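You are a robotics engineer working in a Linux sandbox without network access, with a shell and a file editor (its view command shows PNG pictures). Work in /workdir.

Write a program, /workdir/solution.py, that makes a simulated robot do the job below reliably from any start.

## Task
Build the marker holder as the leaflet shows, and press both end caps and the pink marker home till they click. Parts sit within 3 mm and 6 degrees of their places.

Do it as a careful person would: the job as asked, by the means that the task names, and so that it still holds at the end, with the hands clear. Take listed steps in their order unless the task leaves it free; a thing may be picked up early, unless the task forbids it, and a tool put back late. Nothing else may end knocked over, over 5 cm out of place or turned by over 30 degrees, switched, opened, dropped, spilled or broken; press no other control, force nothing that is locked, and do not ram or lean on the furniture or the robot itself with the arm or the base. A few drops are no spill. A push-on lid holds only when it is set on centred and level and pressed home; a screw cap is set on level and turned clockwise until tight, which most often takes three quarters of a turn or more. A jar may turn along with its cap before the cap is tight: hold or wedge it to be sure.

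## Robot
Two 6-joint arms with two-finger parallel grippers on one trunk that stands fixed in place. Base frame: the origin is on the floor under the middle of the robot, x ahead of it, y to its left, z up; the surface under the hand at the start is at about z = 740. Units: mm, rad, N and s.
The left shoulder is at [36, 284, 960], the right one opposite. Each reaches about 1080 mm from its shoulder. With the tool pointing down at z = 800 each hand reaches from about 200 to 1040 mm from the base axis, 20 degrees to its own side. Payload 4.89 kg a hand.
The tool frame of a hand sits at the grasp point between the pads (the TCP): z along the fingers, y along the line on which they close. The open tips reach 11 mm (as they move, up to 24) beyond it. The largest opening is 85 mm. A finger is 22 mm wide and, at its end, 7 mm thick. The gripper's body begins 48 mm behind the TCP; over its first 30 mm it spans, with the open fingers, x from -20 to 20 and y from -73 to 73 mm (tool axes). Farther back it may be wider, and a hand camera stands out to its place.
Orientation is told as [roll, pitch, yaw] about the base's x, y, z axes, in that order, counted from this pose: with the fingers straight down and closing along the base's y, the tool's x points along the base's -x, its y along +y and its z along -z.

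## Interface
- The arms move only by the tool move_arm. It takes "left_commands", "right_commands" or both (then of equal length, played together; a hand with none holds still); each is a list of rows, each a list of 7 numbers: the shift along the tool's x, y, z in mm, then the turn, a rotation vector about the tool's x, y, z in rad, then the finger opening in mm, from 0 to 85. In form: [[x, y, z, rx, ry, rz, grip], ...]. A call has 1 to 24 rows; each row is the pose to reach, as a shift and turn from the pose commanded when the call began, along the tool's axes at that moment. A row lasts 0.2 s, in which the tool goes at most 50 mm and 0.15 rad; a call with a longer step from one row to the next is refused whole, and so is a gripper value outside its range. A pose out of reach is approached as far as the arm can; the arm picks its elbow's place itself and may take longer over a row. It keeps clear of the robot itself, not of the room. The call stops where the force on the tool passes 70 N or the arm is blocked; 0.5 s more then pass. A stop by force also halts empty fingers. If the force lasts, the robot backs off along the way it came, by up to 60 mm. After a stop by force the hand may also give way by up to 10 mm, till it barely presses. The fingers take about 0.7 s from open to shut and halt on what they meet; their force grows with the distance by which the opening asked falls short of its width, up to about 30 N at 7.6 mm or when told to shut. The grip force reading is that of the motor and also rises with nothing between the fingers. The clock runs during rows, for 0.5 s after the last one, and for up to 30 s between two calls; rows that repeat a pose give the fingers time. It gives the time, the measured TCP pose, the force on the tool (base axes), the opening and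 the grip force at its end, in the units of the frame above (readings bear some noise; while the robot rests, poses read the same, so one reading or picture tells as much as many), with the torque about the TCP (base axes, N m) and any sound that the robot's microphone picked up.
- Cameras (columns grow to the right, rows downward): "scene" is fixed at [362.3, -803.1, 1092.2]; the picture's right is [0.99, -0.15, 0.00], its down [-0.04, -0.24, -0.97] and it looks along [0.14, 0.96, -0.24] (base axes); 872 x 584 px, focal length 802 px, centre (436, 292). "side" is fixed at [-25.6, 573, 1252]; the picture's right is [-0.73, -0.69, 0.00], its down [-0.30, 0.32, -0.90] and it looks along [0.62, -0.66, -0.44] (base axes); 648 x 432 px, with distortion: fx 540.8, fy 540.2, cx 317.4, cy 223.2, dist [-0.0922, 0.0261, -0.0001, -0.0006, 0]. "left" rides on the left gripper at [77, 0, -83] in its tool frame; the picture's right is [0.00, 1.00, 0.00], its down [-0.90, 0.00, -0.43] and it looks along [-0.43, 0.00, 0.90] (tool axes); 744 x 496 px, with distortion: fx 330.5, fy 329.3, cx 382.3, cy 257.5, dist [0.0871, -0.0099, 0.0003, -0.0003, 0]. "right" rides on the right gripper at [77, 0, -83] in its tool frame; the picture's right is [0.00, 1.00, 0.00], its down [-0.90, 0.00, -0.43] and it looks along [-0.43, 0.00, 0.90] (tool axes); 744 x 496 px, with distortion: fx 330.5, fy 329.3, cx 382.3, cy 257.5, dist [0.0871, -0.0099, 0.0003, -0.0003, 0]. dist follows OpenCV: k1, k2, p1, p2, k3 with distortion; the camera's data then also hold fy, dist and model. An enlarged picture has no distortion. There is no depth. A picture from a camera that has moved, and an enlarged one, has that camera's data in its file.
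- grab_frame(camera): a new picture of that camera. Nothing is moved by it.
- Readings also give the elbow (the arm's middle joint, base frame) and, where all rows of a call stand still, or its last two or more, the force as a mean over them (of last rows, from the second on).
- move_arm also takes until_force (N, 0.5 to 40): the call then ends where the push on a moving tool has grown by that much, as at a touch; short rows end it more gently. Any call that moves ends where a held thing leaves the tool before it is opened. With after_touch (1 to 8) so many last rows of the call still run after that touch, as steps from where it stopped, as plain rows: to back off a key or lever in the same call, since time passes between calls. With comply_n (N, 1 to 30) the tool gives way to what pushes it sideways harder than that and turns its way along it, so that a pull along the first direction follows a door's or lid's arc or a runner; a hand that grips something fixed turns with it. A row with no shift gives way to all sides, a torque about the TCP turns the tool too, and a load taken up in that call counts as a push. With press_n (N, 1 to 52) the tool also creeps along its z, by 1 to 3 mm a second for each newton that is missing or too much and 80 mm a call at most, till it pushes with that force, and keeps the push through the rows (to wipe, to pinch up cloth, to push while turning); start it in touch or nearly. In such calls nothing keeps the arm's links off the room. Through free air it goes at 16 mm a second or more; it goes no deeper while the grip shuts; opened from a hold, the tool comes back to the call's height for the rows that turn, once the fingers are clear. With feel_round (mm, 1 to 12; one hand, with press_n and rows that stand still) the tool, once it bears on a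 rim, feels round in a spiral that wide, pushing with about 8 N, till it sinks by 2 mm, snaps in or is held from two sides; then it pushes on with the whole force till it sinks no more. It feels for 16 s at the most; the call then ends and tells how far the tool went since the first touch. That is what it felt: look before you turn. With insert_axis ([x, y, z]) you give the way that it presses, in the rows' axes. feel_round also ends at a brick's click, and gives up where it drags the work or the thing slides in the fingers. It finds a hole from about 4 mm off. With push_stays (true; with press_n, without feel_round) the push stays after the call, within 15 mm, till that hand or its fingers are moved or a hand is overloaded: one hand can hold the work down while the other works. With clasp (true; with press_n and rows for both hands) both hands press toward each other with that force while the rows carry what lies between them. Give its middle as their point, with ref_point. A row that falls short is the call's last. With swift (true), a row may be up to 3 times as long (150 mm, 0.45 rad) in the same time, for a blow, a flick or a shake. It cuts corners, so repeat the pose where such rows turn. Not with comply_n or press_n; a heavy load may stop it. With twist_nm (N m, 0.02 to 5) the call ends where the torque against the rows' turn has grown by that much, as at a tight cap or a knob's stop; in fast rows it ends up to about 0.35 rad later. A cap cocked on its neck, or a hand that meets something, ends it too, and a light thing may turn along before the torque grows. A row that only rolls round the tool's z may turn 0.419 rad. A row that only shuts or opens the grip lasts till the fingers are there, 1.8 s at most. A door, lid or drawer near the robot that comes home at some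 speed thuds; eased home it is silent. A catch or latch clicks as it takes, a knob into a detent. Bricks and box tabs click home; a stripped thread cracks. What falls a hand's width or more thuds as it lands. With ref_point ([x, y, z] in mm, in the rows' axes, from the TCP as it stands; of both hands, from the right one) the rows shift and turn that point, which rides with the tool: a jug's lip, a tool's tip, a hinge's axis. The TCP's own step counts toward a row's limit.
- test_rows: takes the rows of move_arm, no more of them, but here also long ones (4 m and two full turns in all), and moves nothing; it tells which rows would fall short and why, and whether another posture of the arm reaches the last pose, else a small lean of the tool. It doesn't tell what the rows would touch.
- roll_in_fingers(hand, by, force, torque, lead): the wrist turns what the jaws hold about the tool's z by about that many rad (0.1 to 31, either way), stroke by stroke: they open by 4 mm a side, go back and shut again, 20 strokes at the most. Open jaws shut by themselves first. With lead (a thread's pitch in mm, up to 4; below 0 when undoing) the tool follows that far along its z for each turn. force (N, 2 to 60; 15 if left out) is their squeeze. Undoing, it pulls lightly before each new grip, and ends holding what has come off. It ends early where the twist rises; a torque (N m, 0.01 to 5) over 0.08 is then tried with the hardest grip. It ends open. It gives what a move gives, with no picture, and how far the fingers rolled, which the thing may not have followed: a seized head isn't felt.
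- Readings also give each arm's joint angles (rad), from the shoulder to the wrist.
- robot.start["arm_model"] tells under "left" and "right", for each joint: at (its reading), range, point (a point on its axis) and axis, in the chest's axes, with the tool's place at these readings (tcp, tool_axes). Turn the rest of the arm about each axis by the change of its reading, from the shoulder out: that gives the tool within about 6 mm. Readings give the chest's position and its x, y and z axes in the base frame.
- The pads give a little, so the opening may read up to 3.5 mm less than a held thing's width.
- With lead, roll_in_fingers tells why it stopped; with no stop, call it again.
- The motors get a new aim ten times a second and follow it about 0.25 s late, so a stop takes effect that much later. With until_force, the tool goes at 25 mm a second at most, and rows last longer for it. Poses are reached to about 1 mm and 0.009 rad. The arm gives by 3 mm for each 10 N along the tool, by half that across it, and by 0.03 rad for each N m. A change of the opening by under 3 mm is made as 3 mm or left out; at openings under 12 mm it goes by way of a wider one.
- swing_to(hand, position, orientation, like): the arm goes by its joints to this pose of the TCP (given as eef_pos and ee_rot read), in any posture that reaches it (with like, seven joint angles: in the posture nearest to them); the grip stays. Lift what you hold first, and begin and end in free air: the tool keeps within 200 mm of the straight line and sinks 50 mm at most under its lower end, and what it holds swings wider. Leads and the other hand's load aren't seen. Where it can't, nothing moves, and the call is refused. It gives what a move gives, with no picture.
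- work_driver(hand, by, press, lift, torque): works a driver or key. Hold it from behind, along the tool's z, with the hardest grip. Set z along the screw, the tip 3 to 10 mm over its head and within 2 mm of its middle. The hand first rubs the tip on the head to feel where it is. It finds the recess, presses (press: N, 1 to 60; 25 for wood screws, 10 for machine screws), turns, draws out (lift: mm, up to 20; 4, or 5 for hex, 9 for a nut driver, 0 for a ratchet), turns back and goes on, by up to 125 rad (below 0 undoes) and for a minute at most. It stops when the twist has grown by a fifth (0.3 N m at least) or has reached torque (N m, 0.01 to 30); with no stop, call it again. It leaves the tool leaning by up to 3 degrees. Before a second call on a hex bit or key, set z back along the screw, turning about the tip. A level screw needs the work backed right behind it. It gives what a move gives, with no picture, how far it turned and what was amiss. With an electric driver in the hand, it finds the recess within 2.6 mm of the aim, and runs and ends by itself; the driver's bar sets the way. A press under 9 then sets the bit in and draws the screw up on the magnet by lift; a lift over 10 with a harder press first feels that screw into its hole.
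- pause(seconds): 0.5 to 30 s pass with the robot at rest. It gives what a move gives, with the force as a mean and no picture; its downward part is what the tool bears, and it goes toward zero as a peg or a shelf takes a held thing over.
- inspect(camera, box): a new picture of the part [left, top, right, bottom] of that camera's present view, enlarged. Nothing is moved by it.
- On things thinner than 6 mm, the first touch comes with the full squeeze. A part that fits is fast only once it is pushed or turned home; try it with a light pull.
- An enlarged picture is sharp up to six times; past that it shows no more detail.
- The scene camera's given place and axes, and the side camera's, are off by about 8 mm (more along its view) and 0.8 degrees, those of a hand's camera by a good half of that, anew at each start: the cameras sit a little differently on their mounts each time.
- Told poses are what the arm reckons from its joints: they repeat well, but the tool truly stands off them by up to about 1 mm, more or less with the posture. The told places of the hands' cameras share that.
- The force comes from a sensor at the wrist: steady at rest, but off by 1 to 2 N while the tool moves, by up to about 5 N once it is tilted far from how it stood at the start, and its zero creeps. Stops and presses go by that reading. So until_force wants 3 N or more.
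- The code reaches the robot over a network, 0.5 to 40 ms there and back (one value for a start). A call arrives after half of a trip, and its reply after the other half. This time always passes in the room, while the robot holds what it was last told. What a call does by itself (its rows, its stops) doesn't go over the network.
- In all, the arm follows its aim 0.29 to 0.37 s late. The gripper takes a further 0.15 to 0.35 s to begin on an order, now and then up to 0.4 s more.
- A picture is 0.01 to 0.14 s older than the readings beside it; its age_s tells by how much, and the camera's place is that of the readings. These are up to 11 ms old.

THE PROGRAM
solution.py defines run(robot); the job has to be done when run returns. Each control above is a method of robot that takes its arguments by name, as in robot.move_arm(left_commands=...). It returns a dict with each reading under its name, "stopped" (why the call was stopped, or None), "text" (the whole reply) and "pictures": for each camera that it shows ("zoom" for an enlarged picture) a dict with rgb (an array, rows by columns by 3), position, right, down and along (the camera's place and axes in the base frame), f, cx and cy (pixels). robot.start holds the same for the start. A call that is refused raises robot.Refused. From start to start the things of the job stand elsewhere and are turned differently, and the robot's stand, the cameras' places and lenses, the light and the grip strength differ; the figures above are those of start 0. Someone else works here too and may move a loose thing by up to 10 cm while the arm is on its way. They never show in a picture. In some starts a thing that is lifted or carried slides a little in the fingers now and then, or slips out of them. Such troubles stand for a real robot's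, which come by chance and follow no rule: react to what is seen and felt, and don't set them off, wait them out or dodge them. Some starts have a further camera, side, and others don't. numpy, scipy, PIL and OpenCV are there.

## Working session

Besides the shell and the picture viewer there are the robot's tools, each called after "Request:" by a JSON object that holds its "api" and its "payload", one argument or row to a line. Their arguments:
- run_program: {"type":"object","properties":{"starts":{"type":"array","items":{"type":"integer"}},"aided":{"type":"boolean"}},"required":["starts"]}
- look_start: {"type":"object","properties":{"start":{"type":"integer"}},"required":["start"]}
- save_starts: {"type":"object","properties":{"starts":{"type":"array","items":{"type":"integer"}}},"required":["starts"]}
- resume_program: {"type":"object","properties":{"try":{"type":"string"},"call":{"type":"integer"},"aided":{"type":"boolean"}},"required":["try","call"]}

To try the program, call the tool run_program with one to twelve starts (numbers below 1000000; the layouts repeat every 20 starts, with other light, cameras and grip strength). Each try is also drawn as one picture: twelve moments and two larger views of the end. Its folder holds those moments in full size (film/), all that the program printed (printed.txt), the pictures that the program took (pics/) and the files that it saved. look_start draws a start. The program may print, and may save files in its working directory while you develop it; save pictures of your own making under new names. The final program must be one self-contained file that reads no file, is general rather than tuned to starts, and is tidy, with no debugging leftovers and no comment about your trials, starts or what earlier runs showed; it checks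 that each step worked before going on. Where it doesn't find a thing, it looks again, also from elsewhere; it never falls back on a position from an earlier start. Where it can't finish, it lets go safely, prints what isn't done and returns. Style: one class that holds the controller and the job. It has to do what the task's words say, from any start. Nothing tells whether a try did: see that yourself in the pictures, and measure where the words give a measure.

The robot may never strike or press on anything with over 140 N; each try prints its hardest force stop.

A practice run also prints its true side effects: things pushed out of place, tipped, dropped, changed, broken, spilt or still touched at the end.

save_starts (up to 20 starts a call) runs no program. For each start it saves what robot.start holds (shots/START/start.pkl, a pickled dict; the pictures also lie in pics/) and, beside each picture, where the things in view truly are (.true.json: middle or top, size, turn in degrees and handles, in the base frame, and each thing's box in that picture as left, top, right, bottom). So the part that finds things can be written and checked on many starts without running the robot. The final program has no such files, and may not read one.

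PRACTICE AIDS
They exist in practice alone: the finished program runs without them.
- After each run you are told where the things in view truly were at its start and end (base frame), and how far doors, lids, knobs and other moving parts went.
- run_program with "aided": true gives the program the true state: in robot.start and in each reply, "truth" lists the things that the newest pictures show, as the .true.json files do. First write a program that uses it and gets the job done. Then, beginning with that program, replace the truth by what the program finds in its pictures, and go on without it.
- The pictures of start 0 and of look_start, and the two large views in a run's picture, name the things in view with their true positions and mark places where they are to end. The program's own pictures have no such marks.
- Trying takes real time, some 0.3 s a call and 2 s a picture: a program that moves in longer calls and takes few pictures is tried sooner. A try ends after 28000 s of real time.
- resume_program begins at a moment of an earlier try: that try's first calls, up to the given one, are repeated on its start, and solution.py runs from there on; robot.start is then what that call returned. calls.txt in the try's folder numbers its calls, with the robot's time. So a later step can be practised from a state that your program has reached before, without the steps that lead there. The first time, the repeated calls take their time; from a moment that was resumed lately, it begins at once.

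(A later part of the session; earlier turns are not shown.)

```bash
        return (self.tool(hand) @ self.held.grasp)[2, 3] - self.holder.pose[2, 3]

    def lower(self, hand, height, step, force=7):
        """Lowers the held part's foot to height unless it is held up. Tells whether it got there."""
        self.raise_by(hand, height - self.foot_height(hand), step=step, rest=0, until_force=force)
        self.note('lower', height, self.foot_height(hand), self.state[hand + '_wrist_force'])  # DEV
        return self.foot_height(hand) < height + 2

    def insert(self, hand):
        kind, spec = self.held.kind, PARTS[self.held.kind]
        stages = {'spring': [(124, 1), (116, 3), (106, 1.5), (46, 4)], 'carriage': [(116, 3), (106, 1.5), (76, 4), (69.5, 1)],
                  'bridge': [(124, 1), (111.5, 1)], 'cap': [(123.5, 1)], 'marker': [(114, 1.5), (98, 3), (88, 1), (77, 2)]}
        for height, step in stages[kind]:
            if not self.lower(hand, height, step):
                raise RuntimeError('the %s does not go on' % kind)
        if spec.snaps:
            self.sounds, pushed = '', 0
            while 'snap' not in self.sounds and pushed < 30 and self.state[hand + '_wrist_force'][2] < 35:
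                self.raise_by(hand, -3, step=1)
                pushed += 3
            self.note('press', self.sounds, self.foot_height(hand), self.state[hand + '_wrist_force'])  # DEV
            self.raise_by(hand, max(self.state[hand + '_wrist_force'][2] - 3, 0) * .3, step=2)
        self.grip(hand, spec.width + 12)
        self.things = [thing for thing in self.things if thing is not self.held]
        self.held = None
        self.raise_by(hand, max(self.holder.pose[2, 3] + 185 - self.tool(hand)[2, 3], 45), step=20)

    def do_step(self, kind, x):
        loose = [thing for thing in self.things if thing.kind == kind]
        thing = min(loose, key=lambda thing: apart(thing.pose, self.holder.pose))
        hand, lean, take, put = self.plan(thing, x)
        self.engage(hand)
        if hand not in self.lens:
            self.calibrate(hand)
        self.pick(hand, thing, take, lean)
        self.line_up(hand, x, put)
        self.insert(hand)
        self.done.append((kind, x))
E
cat > src/z_aided.py <<'E'

    NAMES={'holder base':'holder','coil spring':'spring','blue carriage':'carriage','red bridge':'bridge','end cap':'cap','pink marker':'marker'}
    def truth(self):
        out={}
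        for cam in ('scene','side','left','right'):
            try: r=self.robot.grab_frame(camera=cam)
            except self.robot.Refused: continue
            for t in r['truth']: out[t['name'],tuple(t['centre'])]=t
        return list(out.values())
    def survey(self):
        self.things=[]
        for t in list({(t['name'],tuple(t['centre'])):t for t in self.robot.start['truth']+self.truth()}.values()):
            if t['name'] in self.NAMES: self.things.append(SimpleNamespace(kind=self.NAMES[t['name']],pose=upright([*t['centre'][:2],t['foot_top_z'][0]],np.radians(t['yaw']))))
            if t['name']=='holder leaflet':
                u,h=np.meshgrid(np.arange(-210,211,20),np.arange(0,266,15)); self.panels.append(SimpleNamespace(points=apply(upright([*t['centre'][:2],740],np.radians(t['yaw'])),np.c_[u.ravel(),h.ravel()*.5-96,h.ravel()])))
    def find_again(self,hand,thing):
        self.note('MOVED?',thing.kind,thing.pose[:3,3],'tool',self.tool(hand)[:3,3],'t',self.state['time'])
        self.raise_by(hand,60)
        T=[t for t in self.truth() if self.NAMES.get(t['name'])==thing.kind and t['foot_top_z'][0]<760 and all(norm(np.array(t['centre'][:2])-o.pose[:2,3])>8 for o in self.things if o is not thing and o.kind==thing.kind)]
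        t=min(T,key=lambda t:norm(t['centre'][:2]-thing.pose[:2,3])); self.note('  now',t)
        if t['tilt']>10: raise KeyError('fell')
        thing.pose=upright([*t['centre'][:2],t['foot_top_z'][0]],np.radians(t['yaw']))
    def run(self):
        self.survey()
        for kind,x in STEPS:
            for k in range(3):
                try: self.do_step(kind,x); break
                except RuntimeError as e:
                    self.note('FAIL',e,'t',self.state['time'],self.sounds,self.tool(self.active)[:3,3])
                    if self.held is not None:
                        if self.state[self.active+'_gripper_width']>8: 
                            self.note([t for t in self.truth() if self.NAMES.get(t['name'])==kind]); return
                        t,self.held=self.held,None; self.robot.pause(seconds=2); self.find_again(self.active,t)
            else: return
        self.note('ALL DONE')
E
cat > src/y_dev.py <<'E'

    def note(self,*a,view=None,pose=None):
        import pickle
        np.set_printoptions(precision=2,suppress=True,linewidth=200)
        tag=''
        if view is not None:
            self.count=getattr(self,'count',0)+1; tag='#%d'%self.count
            d={k:v for k,v in vars(view).items() if k not in('tone','rgb')}; d['png']=cv2.imencode('.jpg',view.rgb,[1,97])[1]
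            with open('views.pkl','ab') as f: pickle.dump((self.count,a[:2],d,pose,list(self.done)),f)
        with open('log.txt','a') as f: print('%.0f'%self.state['time'],*[round(float(x),2) if isinstance(x,float) else x for x in a],tag,file=f)


def run(robot):
    MarkerHolderJob(robot).run()
E
cat src/a_geometry.py src/b_fit.py src/d_job.py src/z_aided.py src/y_dev.py > solution.py; python3 -c "import solution"
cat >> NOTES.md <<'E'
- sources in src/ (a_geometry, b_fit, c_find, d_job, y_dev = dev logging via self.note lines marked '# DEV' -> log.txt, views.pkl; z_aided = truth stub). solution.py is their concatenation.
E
```

```text
(no output)
```

Request:
{"api": "run_program", "payload": {
  "starts": [1,4,6],
  "aided": true
}}

```text
start 1: the program ran to its end; ended at 43 s after 49 calls; force stops 0; side effects: pn spring0 is still touched; picture: runs/011_start1/film.png
truly, at the start (base frame, mm): holder base middle [482.0, -158.0, 806.0], turned -38.0 degrees; coil spring middle [524.0, 27.0, 758.0], turned 90.0 degrees; coil spring middle [533.0, 165.0, 758.0], turned 11.0 degrees; blue carriage middle [287.0, -22.0, 752.0], turned 106.0 degrees; red bridge middle [356.0, -242.0, 745.0], turned 83.0 degrees; end cap middle [393.0, -334.0, 747.0], turned 73.0 degrees; end cap middle [307.0, -311.0, 747.0], turned -172.0 degrees; pink marker middle [443.0, -9.0, 808.0], turned -99.0 degrees; holder leaflet middle [700.0, -155.0, 873.0], turned -85.0 degrees; sensor amplifier middle [498.0, -485.0, 748.0], turned -10.0 degrees; peg board middle [451.0, 39.0, 757.0], turned -99.0 degrees; brown mailer left lid wing middle [494.0, -586.0, 741.0], turned to 0.0 degrees (shut 90.0, open 0.0); brown mailer left inner wall middle [344.0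, -508.0, 741.0], turned to -0.0 degrees (shut 90.0, open 0.0); brown mailer left back ear middle [417.0, -582.0, 741.0], turned to 0.0 degrees (shut 90.0, open 0.0); brown mailer left wall top middle [344.0, -539.0, 741.0], turned to -0.0 degrees (shut 90.0, open 0.0); brown mailer left outer wall middle [344.0, -570.0, 741.0], turned to -0.0 degrees (shut 90.0, open 0.0)
truly, at the end (base frame, mm): holder base middle [482.0, -158.0, 806.0], turned -38.0 degrees; coil spring middle [504.0, -176.0, 891.0], turned 106.0 degrees; coil spring middle [533.0, 165.0, 758.0], turned 11.0 degrees; blue carriage middle [287.0, -22.0, 752.0], turned 106.0 degrees; red bridge middle [356.0, -242.0, 745.0], turned 83.0 degrees; end cap middle [393.0, -334.0, 747.0], turned 73.0 degrees; end cap middle [307.0, -311.0, 747.0], turned -172.0 degrees; pink marker middle [443.0, -9.0, 808.0], turned -99.0 degrees; holder leaflet middle [700.0, -155.0, 873.0], turned -85.0 degrees; peg board middle [451.0, 39.0, 757.0], turned -99.0 degrees; brown mailer left inner wall middle [344.0, -508.0, 741.0], turned to -0.0 degrees (shut 90.0, open 0.0); brown mailer left wall top middle [344.0, -539.0, 741.0], turned to -0.0 degrees (shut 90.0, open 0.0); brown mailer left outer wall middle [344.0, -570.0, 741.0], turned to -0.0 degrees (shut 90.0, open 0.0); brown mailer left back ear middle [417.0, -582.0, 741.0], turned to 0.0 degrees (shut 90.0, open 0.0); sensor amplifier middle [498.0, -485.0, 748.0], turned -10.0 degrees; brown mailer left front ear middle [271.0, -582.0, 741.0], turned to -0.0 degrees (shut 90.0, open 0.0)
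truly, parts that move: brown mailer left lid wing turns from 90 (shut) to 0 (open) degrees: 0 at the start, 0 to 0 on the way, 0 at the end; brown mailer left inner wall turns from 90 (shut) to 0 (open) degrees: -0 at the start, -0 to -0 on the way, -0 at the end; brown mailer left back ear turns from 90 (shut) to 0 (open) degrees: 0 at the start, 0 to 0 on the way, 0 at the end; brown mailer left wall top turns from 90 (shut) to 0 (open) degrees: -0 at the start, -0 to -0 on the way, -0 at the end; brown mailer left outer wall turns from 90 (shut) to 0 (open) degrees: -0 at the start, -0 to -0 on the way, -0 at the end; brown mailer left front ear turns from 90 (shut) to 0 (open) degrees: -0 at the start, -0 to -0 on the way, -0 at the end

start 4: the program ran to its end; ended at 41 s after 46 calls; force stops 0; side effects: pn spring1 is still touched; picture: runs/011_start4/film.png
truly, at the start (base frame, mm): holder base middle [755.0, 117.0, 806.0], turned -84.0 degrees; coil spring middle [935.0, -99.0, 758.0], turned -85.0 degrees; coil spring middle [818.0, 224.0, 758.0], turned 101.0 degrees; blue carriage middle [755.0, -45.0, 752.0], turned -159.0 degrees; red bridge middle [863.0, -137.0, 745.0], turned -33.0 degrees; end cap middle [921.0, 221.0, 747.0], turned 70.0 degrees; end cap middle [896.0, -225.0, 747.0], turned -62.0 degrees; pink marker middle [868.0, 148.0, 808.0], turned -90.0 degrees; brown mailer left inner wall middle [744.0, -408.0, 741.0], turned to -0.0 degrees (shut 90.0, open 0.0); brown mailer left wall top middle [744.0, -438.0, 741.0], turned to -0.0 degrees (shut 90.0, open 0.0); brown mailer left front ear middle [671.0, -482.0, 741.0], turned to -0.0 degrees (shut 90.0, open 0.0); brown mailer left outer wall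 middle [744.0, -470.0, 741.0], turned to -0.0 degrees (shut 90.0, open 0.0); brown mailer left back ear middle [817.0, -481.0, 741.0], turned to 0.0 degrees (shut 90.0, open 0.0); sensor amplifier middle [898.0, -385.0, 748.0], turned -10.0 degrees; brown mailer front wall middle [670.0, -580.0, 741.0], turned to 0.0 degrees (shut 90.0, open 0.0); brown mailer middle [744.0, -580.0, 741.0], turned -90.0 degrees
truly, at the end (base frame, mm): holder base middle [755.0, 117.0, 806.0], turned -84.0 degrees; coil spring middle [935.0, -99.0, 758.0], turned -85.0 degrees; coil spring middle [758.0, 87.0, 891.0], turned 56.0 degrees; blue carriage middle [755.0, -45.0, 752.0], turned -159.0 degrees; red bridge middle [863.0, -137.0, 745.0], turned -33.0 degrees; end cap middle [921.0, 221.0, 747.0], turned 70.0 degrees; end cap middle [896.0, -225.0, 747.0], turned -62.0 degrees; pink marker middle [868.0, 148.0, 808.0], turned -90.0 degrees; peg board middle [868.0, 197.0, 757.0], turned -90.0 degrees; holder leaflet middle [1123.0, 87.0, 873.0], turned -87.0 degrees; scrap tray middle [868.0, 450.0, 754.0], turned -90.0 degrees; brown mailer left front ear middle [671.0, -482.0, 741.0], turned to -0.0 degrees (shut 90.0, open 0.0)
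truly, parts that move: brown mailer left inner wall turns from 90 (shut) to 0 (open) degrees: -0 at the start, -0 to -0 on the way, -0 at the end; brown mailer left wall top turns from 90 (shut) to 0 (open) degrees: -0 at the start, -0 to -0 on the way, -0 at the end; brown mailer left front ear turns from 90 (shut) to 0 (open) degrees: -0 at the start, -0 to -0 on the way, -0 at the end; brown mailer left outer wall turns from 90 (shut) to 0 (open) degrees: -0 at the start, -0 to -0 on the way, -0 at the end; brown mailer left back ear turns from 90 (shut) to 0 (open) degrees: 0 at the start, 0 to 0 on the way, 0 at the end; brown mailer front wall turns from 90 (shut) to 0 (open) degrees: 0 at the start, 0 to 0 on the way, 0 at the end

start 6: the program ran to its end; ended at 44 s after 48 calls; force stops 0; side effects: pn spring0 is still touched; picture: runs/011_start6/film.png
truly, at the start (base frame, mm): holder base middle [336.0, -82.0, 806.0], turned 25.0 degrees; coil spring middle [484.0, 21.0, 758.0], turned 95.0 degrees; coil spring middle [538.0, 80.0, 758.0], turned 120.0 degrees; blue carriage middle [312.0, 183.0, 752.0], turned -23.0 degrees; red bridge middle [471.0, -28.0, 745.0], turned -16.0 degrees; end cap middle [572.0, 138.0, 747.0], turned -6.0 degrees; end cap middle [462.0, -176.0, 747.0], turned 1.0 degrees; pink marker middle [413.0, 94.0, 808.0], turned -121.0 degrees; holder leaflet middle [722.0, 37.0, 873.0], turned -82.0 degrees; sensor amplifier middle [498.0, -385.0, 748.0], turned -10.0 degrees; peg board middle [439.0, 136.0, 757.0], turned -121.0 degrees; brown mailer left lid wing middle [493.0, -486.0, 741.0], turned to 0.0 degrees (shut 90.0, open 0.0); brown mailer left back ear middle [417.0, -482.0, 741.0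], turned to 0.0 degrees (shut 90.0, open 0.0); scrap tray middle [468.0, 450.0, 754.0], turned -90.0 degrees; brown mailer left inner wall middle [344.0, -408.0, 741.0], turned to -0.0 degrees (shut 90.0, open 0.0); brown mailer left wall top middle [344.0, -439.0, 741.0], turned to -0.0 degrees (shut 90.0, open 0.0)
truly, at the end (base frame, mm): holder base middle [336.0, -82.0, 806.0], turned 25.0 degrees; coil spring middle [361.0, -69.0, 891.0], turned 110.0 degrees; coil spring middle [538.0, 80.0, 758.0], turned 120.0 degrees; blue carriage middle [312.0, 183.0, 752.0], turned -23.0 degrees; red bridge middle [471.0, -28.0, 745.0], turned -16.0 degrees; end cap middle [572.0, 138.0, 747.0], turned -6.0 degrees; end cap middle [462.0, -176.0, 747.0], turned 1.0 degrees; pink marker middle [413.0, 94.0, 808.0], turned -121.0 degrees; peg board middle [439.0, 136.0, 757.0], turned -121.0 degrees; brown mailer left back ear middle [417.0, -482.0, 741.0], turned to 0.0 degrees (shut 90.0, open 0.0); brown mailer left outer wall middle [344.0, -470.0, 741.0], turned to -0.0 degrees (shut 90.0, open 0.0); brown mailer middle [344.0, -580.0, 741.0], turned -90.0 degrees; brown mailer back wall middle [419.0, -580.0, 741.0], turned to -0.0 degrees (shut 90.0, open 0.0); brown mailer left wall top middle [344.0, -439.0, 741.0], turned to -0.0 degrees (shut 90.0, open 0.0); brown mailer left front ear middle [271.0, -482.0, 741.0], turned to -0.0 degrees (shut 90.0, open 0.0); brown mailer left inner wall middle [344.0, -408.0, 741.0], turned to -0.0 degrees (shut 90.0, open 0.0)
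truly, parts that move: brown mailer left lid wing turns from 90 (shut) to 0 (open) degrees: 0 at the start, 0 to 0 on the way, 0 at the end; brown mailer left back ear turns from 90 (shut) to 0 (open) degrees: 0 at the start, 0 to 0 on the way, 0 at the end; brown mailer left inner wall turns from 90 (shut) to 0 (open) degrees: -0 at the start, -0 to -0 on the way, -0 at the end; brown mailer left wall top turns from 90 (shut) to 0 (open) degrees: -0 at the start, -0 to -0 on the way, -0 at the end; brown mailer left outer wall turns from 90 (shut) to 0 (open) degrees: -0 at the start, -0 to -0 on the way, -0 at the end; brown mailer back wall turns from 90 (shut) to 0 (open) degrees: -0 at the start, -0 to -0 on the way, -0 at the end; brown mailer left front ear turns from 90 (shut) to 0 (open) degrees: -0 at the start, -0 to -0 on the way, -0 at the end
```

```bash
cd /workdir; ls; ls runs; wc -l src/*; cat src/a_geometry.py src/b_fit.py
```

```text
core1.py
exp.py
fit0.py
lib0.py
mont.py
my
pics
runs
shots
solution.py
src
start0
t.py
v.py
002_start1
003_start0
004_start0
005_start0
006_start0
007_start0
008_start0
009_start0
011_start1
011_start4
011_start6
  209 src/a_geometry.py
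  146 src/b_fit.py
  402 src/d_job.py
   14 src/y_dev.py
   35 src/z_aided.py
  806 total
"""Builds the marker holder: two springs, the carriage, the bridge, two end caps and the marker.

Things are found in the hand cameras' pictures and measured by fitting edge models to enlarged views.
Poses are 4 x 4 matrices in mm; a part's own frame has its origin at the middle of its foot, z up.
"""
from types import SimpleNamespace

import cv2
import numpy as np
from numpy.linalg import inv, norm
from scipy.spatial.transform import Rotation

HANDS = {'left': 1, 'right': -1}
DOWN = np.diag([-1., 1., -1.])
TABLE = 740.
TIP = 23.5
ROD = 30.
FULLY_OPEN = 85.


# ---------------------------------------------------------------- poses

def turn(vector):
    return Rotation.from_rotvec(vector).as_matrix()


def rotvec(matrix):
    return Rotation.from_matrix(matrix).as_rotvec()


def frame(rotation=np.eye(3), position=(0, 0, 0)):
    pose = np.eye(4)
    pose[:3, :3], pose[:3, 3] = rotation, position
    return pose


def shift(x=0., y=0., z=0.):
    return frame(position=(x, y, z))


def nudge(six):
    return frame(turn(six[3:6]), six[:3])


def apply(pose, points):
    return np.asarray(points) @ pose[:3, :3].T + pose[:3, 3]


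def upright(position, yaw=0.):
    return frame(turn([0, 0, yaw]), position)


def pointing(position, yaw=0., lean=0.):
    """A tool pose with the fingers down; a lean above zero swings the tips away from the camera's side."""
    return frame(turn([0, 0, yaw]) @ DOWN @ turn([0, -lean, 0]), position)


def heading(pose):
    return np.arctan2(-pose[0, 1], pose[1, 1])


def leaning(tool):
    return np.arctan2(-tool[2, 0], -tool[2, 2])


def at_height(pose, z):
    return shift(z=z - pose[2, 3]) @ pose


def apart(a, b):
    return norm(a[:2, 3] - b[:2, 3])


MOUNT = frame(Rotation.from_matrix([[0, -.9026, -.4305], [1, 0, 0], [0, -.4305, .9026]]).as_matrix(), (77, 0, -82.7))


def stretch(hand, tool):
    """The distance from shoulder to wrist that a tool pose needs; the arm is straight at 817 mm."""
    side = HANDS[hand]
    wrist = tool[:3, 3] - 242 * tool[:3, 2] - [60, 420 * side, 960]
    angle = np.arctan2(wrist[1], wrist[0]) + side * np.arcsin(min(134 / norm(wrist[:2]), 1))
    across = np.array([-np.sin(angle), np.cos(angle), 0])
    link = np.cross(tool[:3, 2], across)
    return norm(wrist + side * 134 * across - 100 * link / norm(link))


# ---------------------------------------------------------------- shapes
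# An edge is rows of point (3), tangent (3), outward normal (3) and the sign of the brightness step outwards.
# A solid is an upright prism: x, y, bottom, top, half length, half width, corner radius.

def rim(x, y, z, a, b=None, r=None, sign=0, step=1.5):
    """The edge of a level circle of radius a, or of a rectangle with half sides a, b and corner radius r."""
    b, r = (a, a) if b is None else (b, r)
    count = 4 * max(6, int(r * np.pi / 2 / step))
    angle = (np.arange(count) + .5) * 2 * np.pi / count
    normals = [np.c_[np.cos(angle), np.sin(angle)]]
    points = [np.sign(normals[0]) * [a - r, b - r] + r * normals[0]]
    for normal, length in (((0, 1), a - r), ((0, -1), a - r), ((1, 0), b - r), ((-1, 0), b - r)):
        along = np.linspace(-length, length, int(2 * length / step))[:, None]
        points.append(np.multiply(normal, (a, b)) + along * normal[::-1])
        normals.append(np.tile(normal, (len(along), 1)))
    points, normals = np.vstack(points) + [x, y], np.vstack(normals)
    one = np.ones(len(points))
    return np.c_[points, z * one, -normals[:, 1], normals[:, 0], 0 * one, normals, 0 * one, sign * one]


def flanks(eye, x, y, bottom, top, r, step=1.5):
    """The two outlines of an upright cylinder as seen from eye."""
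    toward = eye[:2] - [x, y]
    rows = []
    for side in (1, -1):
        angle = np.arctan2(toward[1], toward[0]) + side * np.arccos(r / max(norm(toward), r))
        c, s = np.cos(angle), np.sin(angle)
        rows += [(x + r * c, y + r * s, z, 0, 0, 1, c, s, 0, 0) for z in np.arange(bottom, top, step)]
    return np.array(rows)


def cylinder(x, y, bottom, top, r):
    return x, y, bottom, top, r, r, r


def holder_shape(eye):
    edges = [rim(0, 0, z, 53.95, sign=1, step=3) for z in (.8, 12.6)]
    edges += [rim(0, 0, 23, 31.4, sign=-1, step=3), rim(0, 0, 33.8, 41.9, 13.6, 7.5, sign=-1, step=3)]
    edges += [rim(x, y, 24.3, 4, sign=1) for x in (12.5, -12.5) for y in (21.65, -21.65)]
    solids = [cylinder(0, 0, 0, 12.6, 53.95), cylinder(0, 0, 13, 23, 31.4), (0, 0, 24, 33.8, 41.9, 13.6, 7.5)]
    for x in (ROD, -ROD):
        edges += [flanks(eye, x, 0, 36, 110, 4, step=3), flanks(eye, x, 0, 114, 131, 2.5),
                  rim(x, 0, 111.15, 4), rim(x, 0, 131.2, 2.5), rim(x, 0, 132, 1.6)]
        solids += [cylinder(x, 0, 34, 111.15, 4), cylinder(x, 0, 111, 131.2, 2.5)]
    return np.vstack(edges), solids


def spring_shape(eye):
    edges = [rim(0, 0, z, r, step=1) for z in (1.3, 34.6) for r in (6.15, 4.9)] + [flanks(eye, 0, 0, 1, 35, 6.15)]
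    return np.vstack(edges), [cylinder(0, 0, 1.3, 34.6, 6.15)]


def carriage_shape(eye):
    edges = [rim(0, 0, z, 39.9, 13, 9, step=2) for z in (.4, 23.7)] + [rim(0, 0, 23.9, 8.22)]
    edges += [rim(x, 0, 24, r) for x in (ROD, -ROD) for r in (6.42, 4.35)]
    return np.vstack(edges), [(0, 0, .4, 23.7, 39.9, 13, 9)]


def bridge_shape(eye):
    edges = [rim(0, 0, z, 42, 14, 8, step=2) for z in (.6, 9.4)] + [rim(0, 0, 9.6, 9.62)]
    edges += [rim(x, 0, 10, 3.4) for x in (ROD, -ROD)]
    return np.vstack(edges), [(0, 0, .6, 9.4, 42, 14, 8)]


def cap_shape(eye):
    edges = [rim(0, 0, z, r, step=1) for z, r in ((.5, 6.96), (13.6, 6.96), (15, 5.38))]
    return np.vstack(edges + [flanks(eye, 0, 0, 1, 13.5, 6.96)]), [cylinder(0, 0, .5, 13.6, 6.96)]


def marker_shape(eye):
    edges = [rim(0, 0, z, r) for z, r in ((1, 8.17), (65, 8.17), (70.7, 8.17), (77.3, 8.78), (116, 8.78), (118, 6.85))]
    edges += [flanks(eye, 0, 0, 4, 72, 8.17, step=3), flanks(eye, 0, 0, 78, 116, 8.78)]
    return np.vstack(edges), [cylinder(0, 0, 1, 77.3, 8.17), cylinder(0, 0, 77.3, 116, 8.78)]


def part(shape, length, width, height, grip=None, entry=None, seat=None, snaps=False):
    """grip: the fingertips' height over the foot; entry and seat: the foot's height where it meets the holder and ends."""
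    outline = shape(np.array([400., 0, 400]))[0][::2, :3]
    return SimpleNamespace(shape=shape, length=length, width=width, height=height, grip=grip, entry=entry, seat=seat,
                           snaps=snaps, round=length == width and shape is not holder_shape, outline=outline)


PARTS = {
    'holder': part(holder_shape, 108, 108, 132),
    'spring': part(spring_shape, 12.4, 12.4, 36, grip=22, entry=132, seat=34),
    'carriage': part(carriage_shape, 80, 26, 24, grip=7, entry=132, seat=70),
    'bridge': part(bridge_shape, 84, 28, 10, grip=2, entry=132, seat=112),
    'cap': part(cap_shape, 14, 14, 15, grip=3.5, entry=132, seat=122, snaps=True),
    'marker': part(marker_shape, 17.5, 17.5, 118, grip=88, entry=122, seat=75, snaps=True),
}
STEPS = [('spring', ROD), ('spring', -ROD), ('carriage', 0), ('bridge', 0), ('cap', ROD), ('cap', -ROD), ('marker', 0)]


def assembly_shape(steps):
    """The shape of the holder with the parts of these steps in their places."""
    def shape(eye):
        edges, solids = holder_shape(eye)
        for kind, x in steps:
            z = PARTS[kind].seat
            more, bodies = PARTS[kind].shape(eye - [x, 0, z])
            solids += [(s[0] + x, s[1], s[2] + z, s[3] + z, *s[4:]) for s in bodies]
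            if kind != 'spring':
                edges = np.vstack([edges, more[::2] + [x, 0, z, 0, 0, 0, 0, 0, 0, 0]])
        return edges, solids
    return shape


def hand_boxes(opening):
    """Boxes round the gripper in its tool frame, as rows of middle (3) and half size (3)."""
    boxes = [(0, 0, -74, 20, 42, 26), (0, 0, -170, 38, 38, 72), (-40, 0, -102, 14, 20, 20), (68, 0, -101, 30, 15, 18)]
    for side in (1, -1):
        inner = opening / 2
        boxes += [(0, side * (inner + 3.6), 4, 11.2, 3.7, 19), (0, side * (inner + 10), -1, 11.2, 4, 17),
                  (0, side * (inner + 17), -33, 17, 18, 15), (0, side * 48, -62, 19, 22, 20)]
    return np.array(boxes, float)


def gap(boxes, points):
    """How far each point is from the nearest box."""
    outside = np.abs(points[..., None, :] - boxes[:, :3]) - boxes[:, 3:]
    return norm(np.maximum(outside, 0), axis=-1).min(-1)


# ---------------------------------------------------------------- fitting shapes to pictures

def project(view, points):
    return view.f * points[..., :2] / np.maximum(points[..., 2:], 1) + view.centre


def sample(image, pixels):
    return cv2.remap(image, pixels.astype(np.float32), None, cv2.INTER_LINEAR)


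def inside(view, pixels, border=2):
    return ((pixels > border) & (pixels < np.array(view.rgb.shape[1::-1]) - 1 - border)).all(-1)


def behind_solids(points, eye, solids):
    """Which points the solids hide from eye."""
    hidden = np.zeros(len(points), bool)
    ray = eye - points
    length = norm(ray, axis=1)
    ray /= length[:, None]
    rise = np.where(np.abs(ray[:, 2]) < 1e-3, 1e-3, ray[:, 2])
    for x, y, bottom, top, a, b, r in solids:
        ends = np.array([[bottom], [top]]) - points[:, 2]
        near, far = np.maximum((ends / rise).min(0), .7), np.minimum((ends / rise).max(0), length)
        closest = -((points[:, :2] - [x, y]) * ray[:, :2]).sum(1) / np.maximum((ray[:, :2] ** 2).sum(1), 1e-6)
        span = (a + 1) / np.maximum(norm(ray[:, :2], axis=1), 1e-3)
        near, far = np.maximum(near, closest - span), np.minimum(far, closest + span)
        along = near + (far - near) * np.linspace(0, 1, 15)[:, None]
        q = np.abs(points[:, :2] + along[..., None] * ray[:, :2] - [x, y]) - [a - r, b - r]
        depth = r - norm(np.maximum(q, 0), axis=-1) - np.minimum(q.max(-1), 0)
        hidden |= (near < far) & (depth.max(0) > .15)
    return hidden


def behind_boxes(points, eye, boxes):
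    ray = (points - eye)[:, None] + 1e-9
    low, high = (boxes[:, :3] - boxes[:, 3:] - eye) / ray, (boxes[:, :3] + boxes[:, 3:] - eye) / ray
    near, far = np.minimum(low, high).max(-1), np.maximum(low, high).min(-1)
    return ((near < far) & (near > .1) & (near < .995)).any(1)


def visible_edges(view, shape, pose):
    """The edges of a shape, at this pose in the camera's frame, that neither it nor the hand hides."""
    eye = inv(pose)[:3, 3]
    edges, solids = shape(eye)
    edges = edges[~behind_solids(edges[:, :3], eye, solids)]
    return edges[~behind_boxes(apply(view.mount @ pose, edges[:, :3]), view.mount[:3, 3], view.boxes)]


def edge_pixels(view, pose, edges):
    """Pixels, outward normals in the picture and pixels per mm of these edges."""
    points = apply(pose, edges[:, :3])
    pixels = project(view, points)
    tangent = project(view, apply(pose, edges[:, :3] + .1 * edges[:, 3:6])) - pixels
    outward = project(view, apply(pose, edges[:, :3] + .1 * edges[:, 6:9])) - pixels
    normal = tangent[:, ::-1] * [1, -1] / (norm(tangent, axis=1)[:, None] + 1e-9)
    return pixels, normal * np.where((outward * normal).sum(1) < 0, -1, 1)[:, None], view.f / points[:, 2]


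def match_edges(view, pose, edges, reach):
    """Looks up to reach mm to both sides of each edge point for the picture's edge."""
    pixels, normal, scale = edge_pixels(view, pose, edges)
    reach = max(reach, 2.5 / np.median(scale))
    steps = np.linspace(-reach, reach, 2 * int(np.clip(1.5 * reach * np.median(scale), 4, 60)) + 1)
    line = pixels[:, None] + normal[:, None] * (steps * scale[:, None])[..., None]
    change = sample(view.tone, line + 1.2 * normal[:, None]) - sample(view.tone, line - 1.2 * normal[:, None])
    strength = np.sqrt((change ** 2).mean(2)) * (change.sum(2) * edges[:, 9:] >= 0)
    peaks = strength[:, 1:-1] * (strength[:, 1:-1] >= strength[:, :-2]) * (strength[:, 1:-1] > strength[:, 2:])
    row, best = np.arange(len(edges)), (peaks * np.exp(-.7 * (steps[1:-1] / reach) ** 2)).argmax(1) + 1
    before, peak, after = (strength[row, best + k] for k in (-1, 0, 1))
    fraction = np.clip(.5 * (before - after) / np.minimum(before - 2 * peak + after, -1e-9), -1, 1)
    found = pixels + normal * ((steps[best] + fraction * (steps[1] - steps[0])) * scale)[:, None]
    weight = np.clip((peaks[row, best - 1] - .025) / .1, 0, 1)
    seen = inside(view, pixels)
    return SimpleNamespace(points=edges[seen, :3], pixels=found[seen], normal=normal[seen], scale=scale[seen],
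                           weight=(weight * inside(view, line).all(1))[seen])


def fit(views, shape, place, prior, sigma, start=None, reaches=(2, 1.2, .7, .5)):
    """Finds the parameters x for which the shape at place(x, index) lies on the edges of each view.

    Gives x and, for each view, the share of the shape's visible edges that were found there.
    """
    prior, sigma = np.array(prior, float), np.array(sigma, float)
    x, unit = np.array(prior if start is None else start, float), np.eye(len(prior))
    for reach in reaches:
        visible = [visible_edges(view, shape, place(x, i)) for i, view in enumerate(views)]
        if min(map(len, visible)) < 8:
            return x, np.zeros(len(views))
        matches = [match_edges(view, place(x, i), visible[i], reach) for i, view in enumerate(views)]

        def misfit(x):
            return np.concatenate([((project(view, apply(place(x, i), m.points)) - m.pixels) * m.normal).sum(1) / m.scale
                                   for i, (view, m) in enumerate(zip(views, matches))])

        error, trust = misfit(x), np.concatenate([m.weight for m in matches])
        slope = np.array([(misfit(x + 1e-3 * sigma * axis) - error) * 1e3 for axis in unit])
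        step = np.zeros(len(x))
        for _ in range(6):
            weighted = slope * 4 * trust / (1 + ((error + step @ slope) / max(reach / 4, .12)) ** 2)
            step = -np.linalg.solve(weighted @ slope.T + unit, weighted @ error + (x - prior) / sigma)
        x = x + step * sigma
    hits = np.split(trust * (np.abs(error + step @ slope) < .3), np.cumsum([len(m.weight) for m in matches])[:-1])
    return x, np.array([hit.sum() / max(len(hit), .6 * len(edges)) for hit, edges in zip(hits, visible)])


def best_start(view, shape, poses, offsets):
    """Tries the shape at each pose with each offset, all in the camera's frame. Gives (score, pose, offset) indices."""
    ranked = []
    for index, pose in enumerate(poses):
        edges = visible_edges(view, shape, pose)
        if len(edges) < 8:
            continue
        edges = edges[::1 + len(edges) // 160]
        _, normal, scale = edge_pixels(view, pose, edges)
        spread = normal * max(.7 * np.median(scale), 1.2)
        pixels = project(view, apply(pose, edges[:, :3]) + offsets[:, None])
        change = sample(view.tone, pixels + spread) - sample(view.tone, pixels - spread)
        strength = np.sqrt((change ** 2).mean(2)) * (change.sum(2) * edges[:, 9] >= 0) * inside(view, pixels, 8)
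        score = np.minimum(strength, .3).mean(1)
        ranked.append((score.max(), index, score.argmax()))
    return sorted(ranked, reverse=True)


def grid(reach, step=1.):
    steps = np.arange(-reach, reach + step / 2, step)
    return np.stack(np.meshgrid(steps, steps), -1).reshape(-1, 2)


def locate(view, shape, guess, reach, turns=(0.,), depth=.3):
    """Fits a resting shape within reach mm of guess, trying it turned by each of turns. Gives its pose and the match."""
    to_camera = inv(view.camera)

    def pose(x):
        return frame(turn([0, 0, x[3]]) @ guess[:3, :3], guess[:3, 3] + x[:3])

    offsets = grid(reach, max(1., reach / 14))
    ranked = best_start(view, shape, [to_camera @ pose([0, 0, 0, a]) for a in turns], offsets @ to_camera[:3, :2].T)
    best = guess, 0.
    for _, which, where in ranked[:2]:
        x, match = fit([view], shape, lambda x, _: to_camera @ pose(x), [*offsets[where], 0, turns[which]],
                       [3, 3, depth, .1 if len(turns) > 1 else 1e-5])
        best = max(best, (pose(x), match[0]), key=lambda result: result[1])
    return best
```

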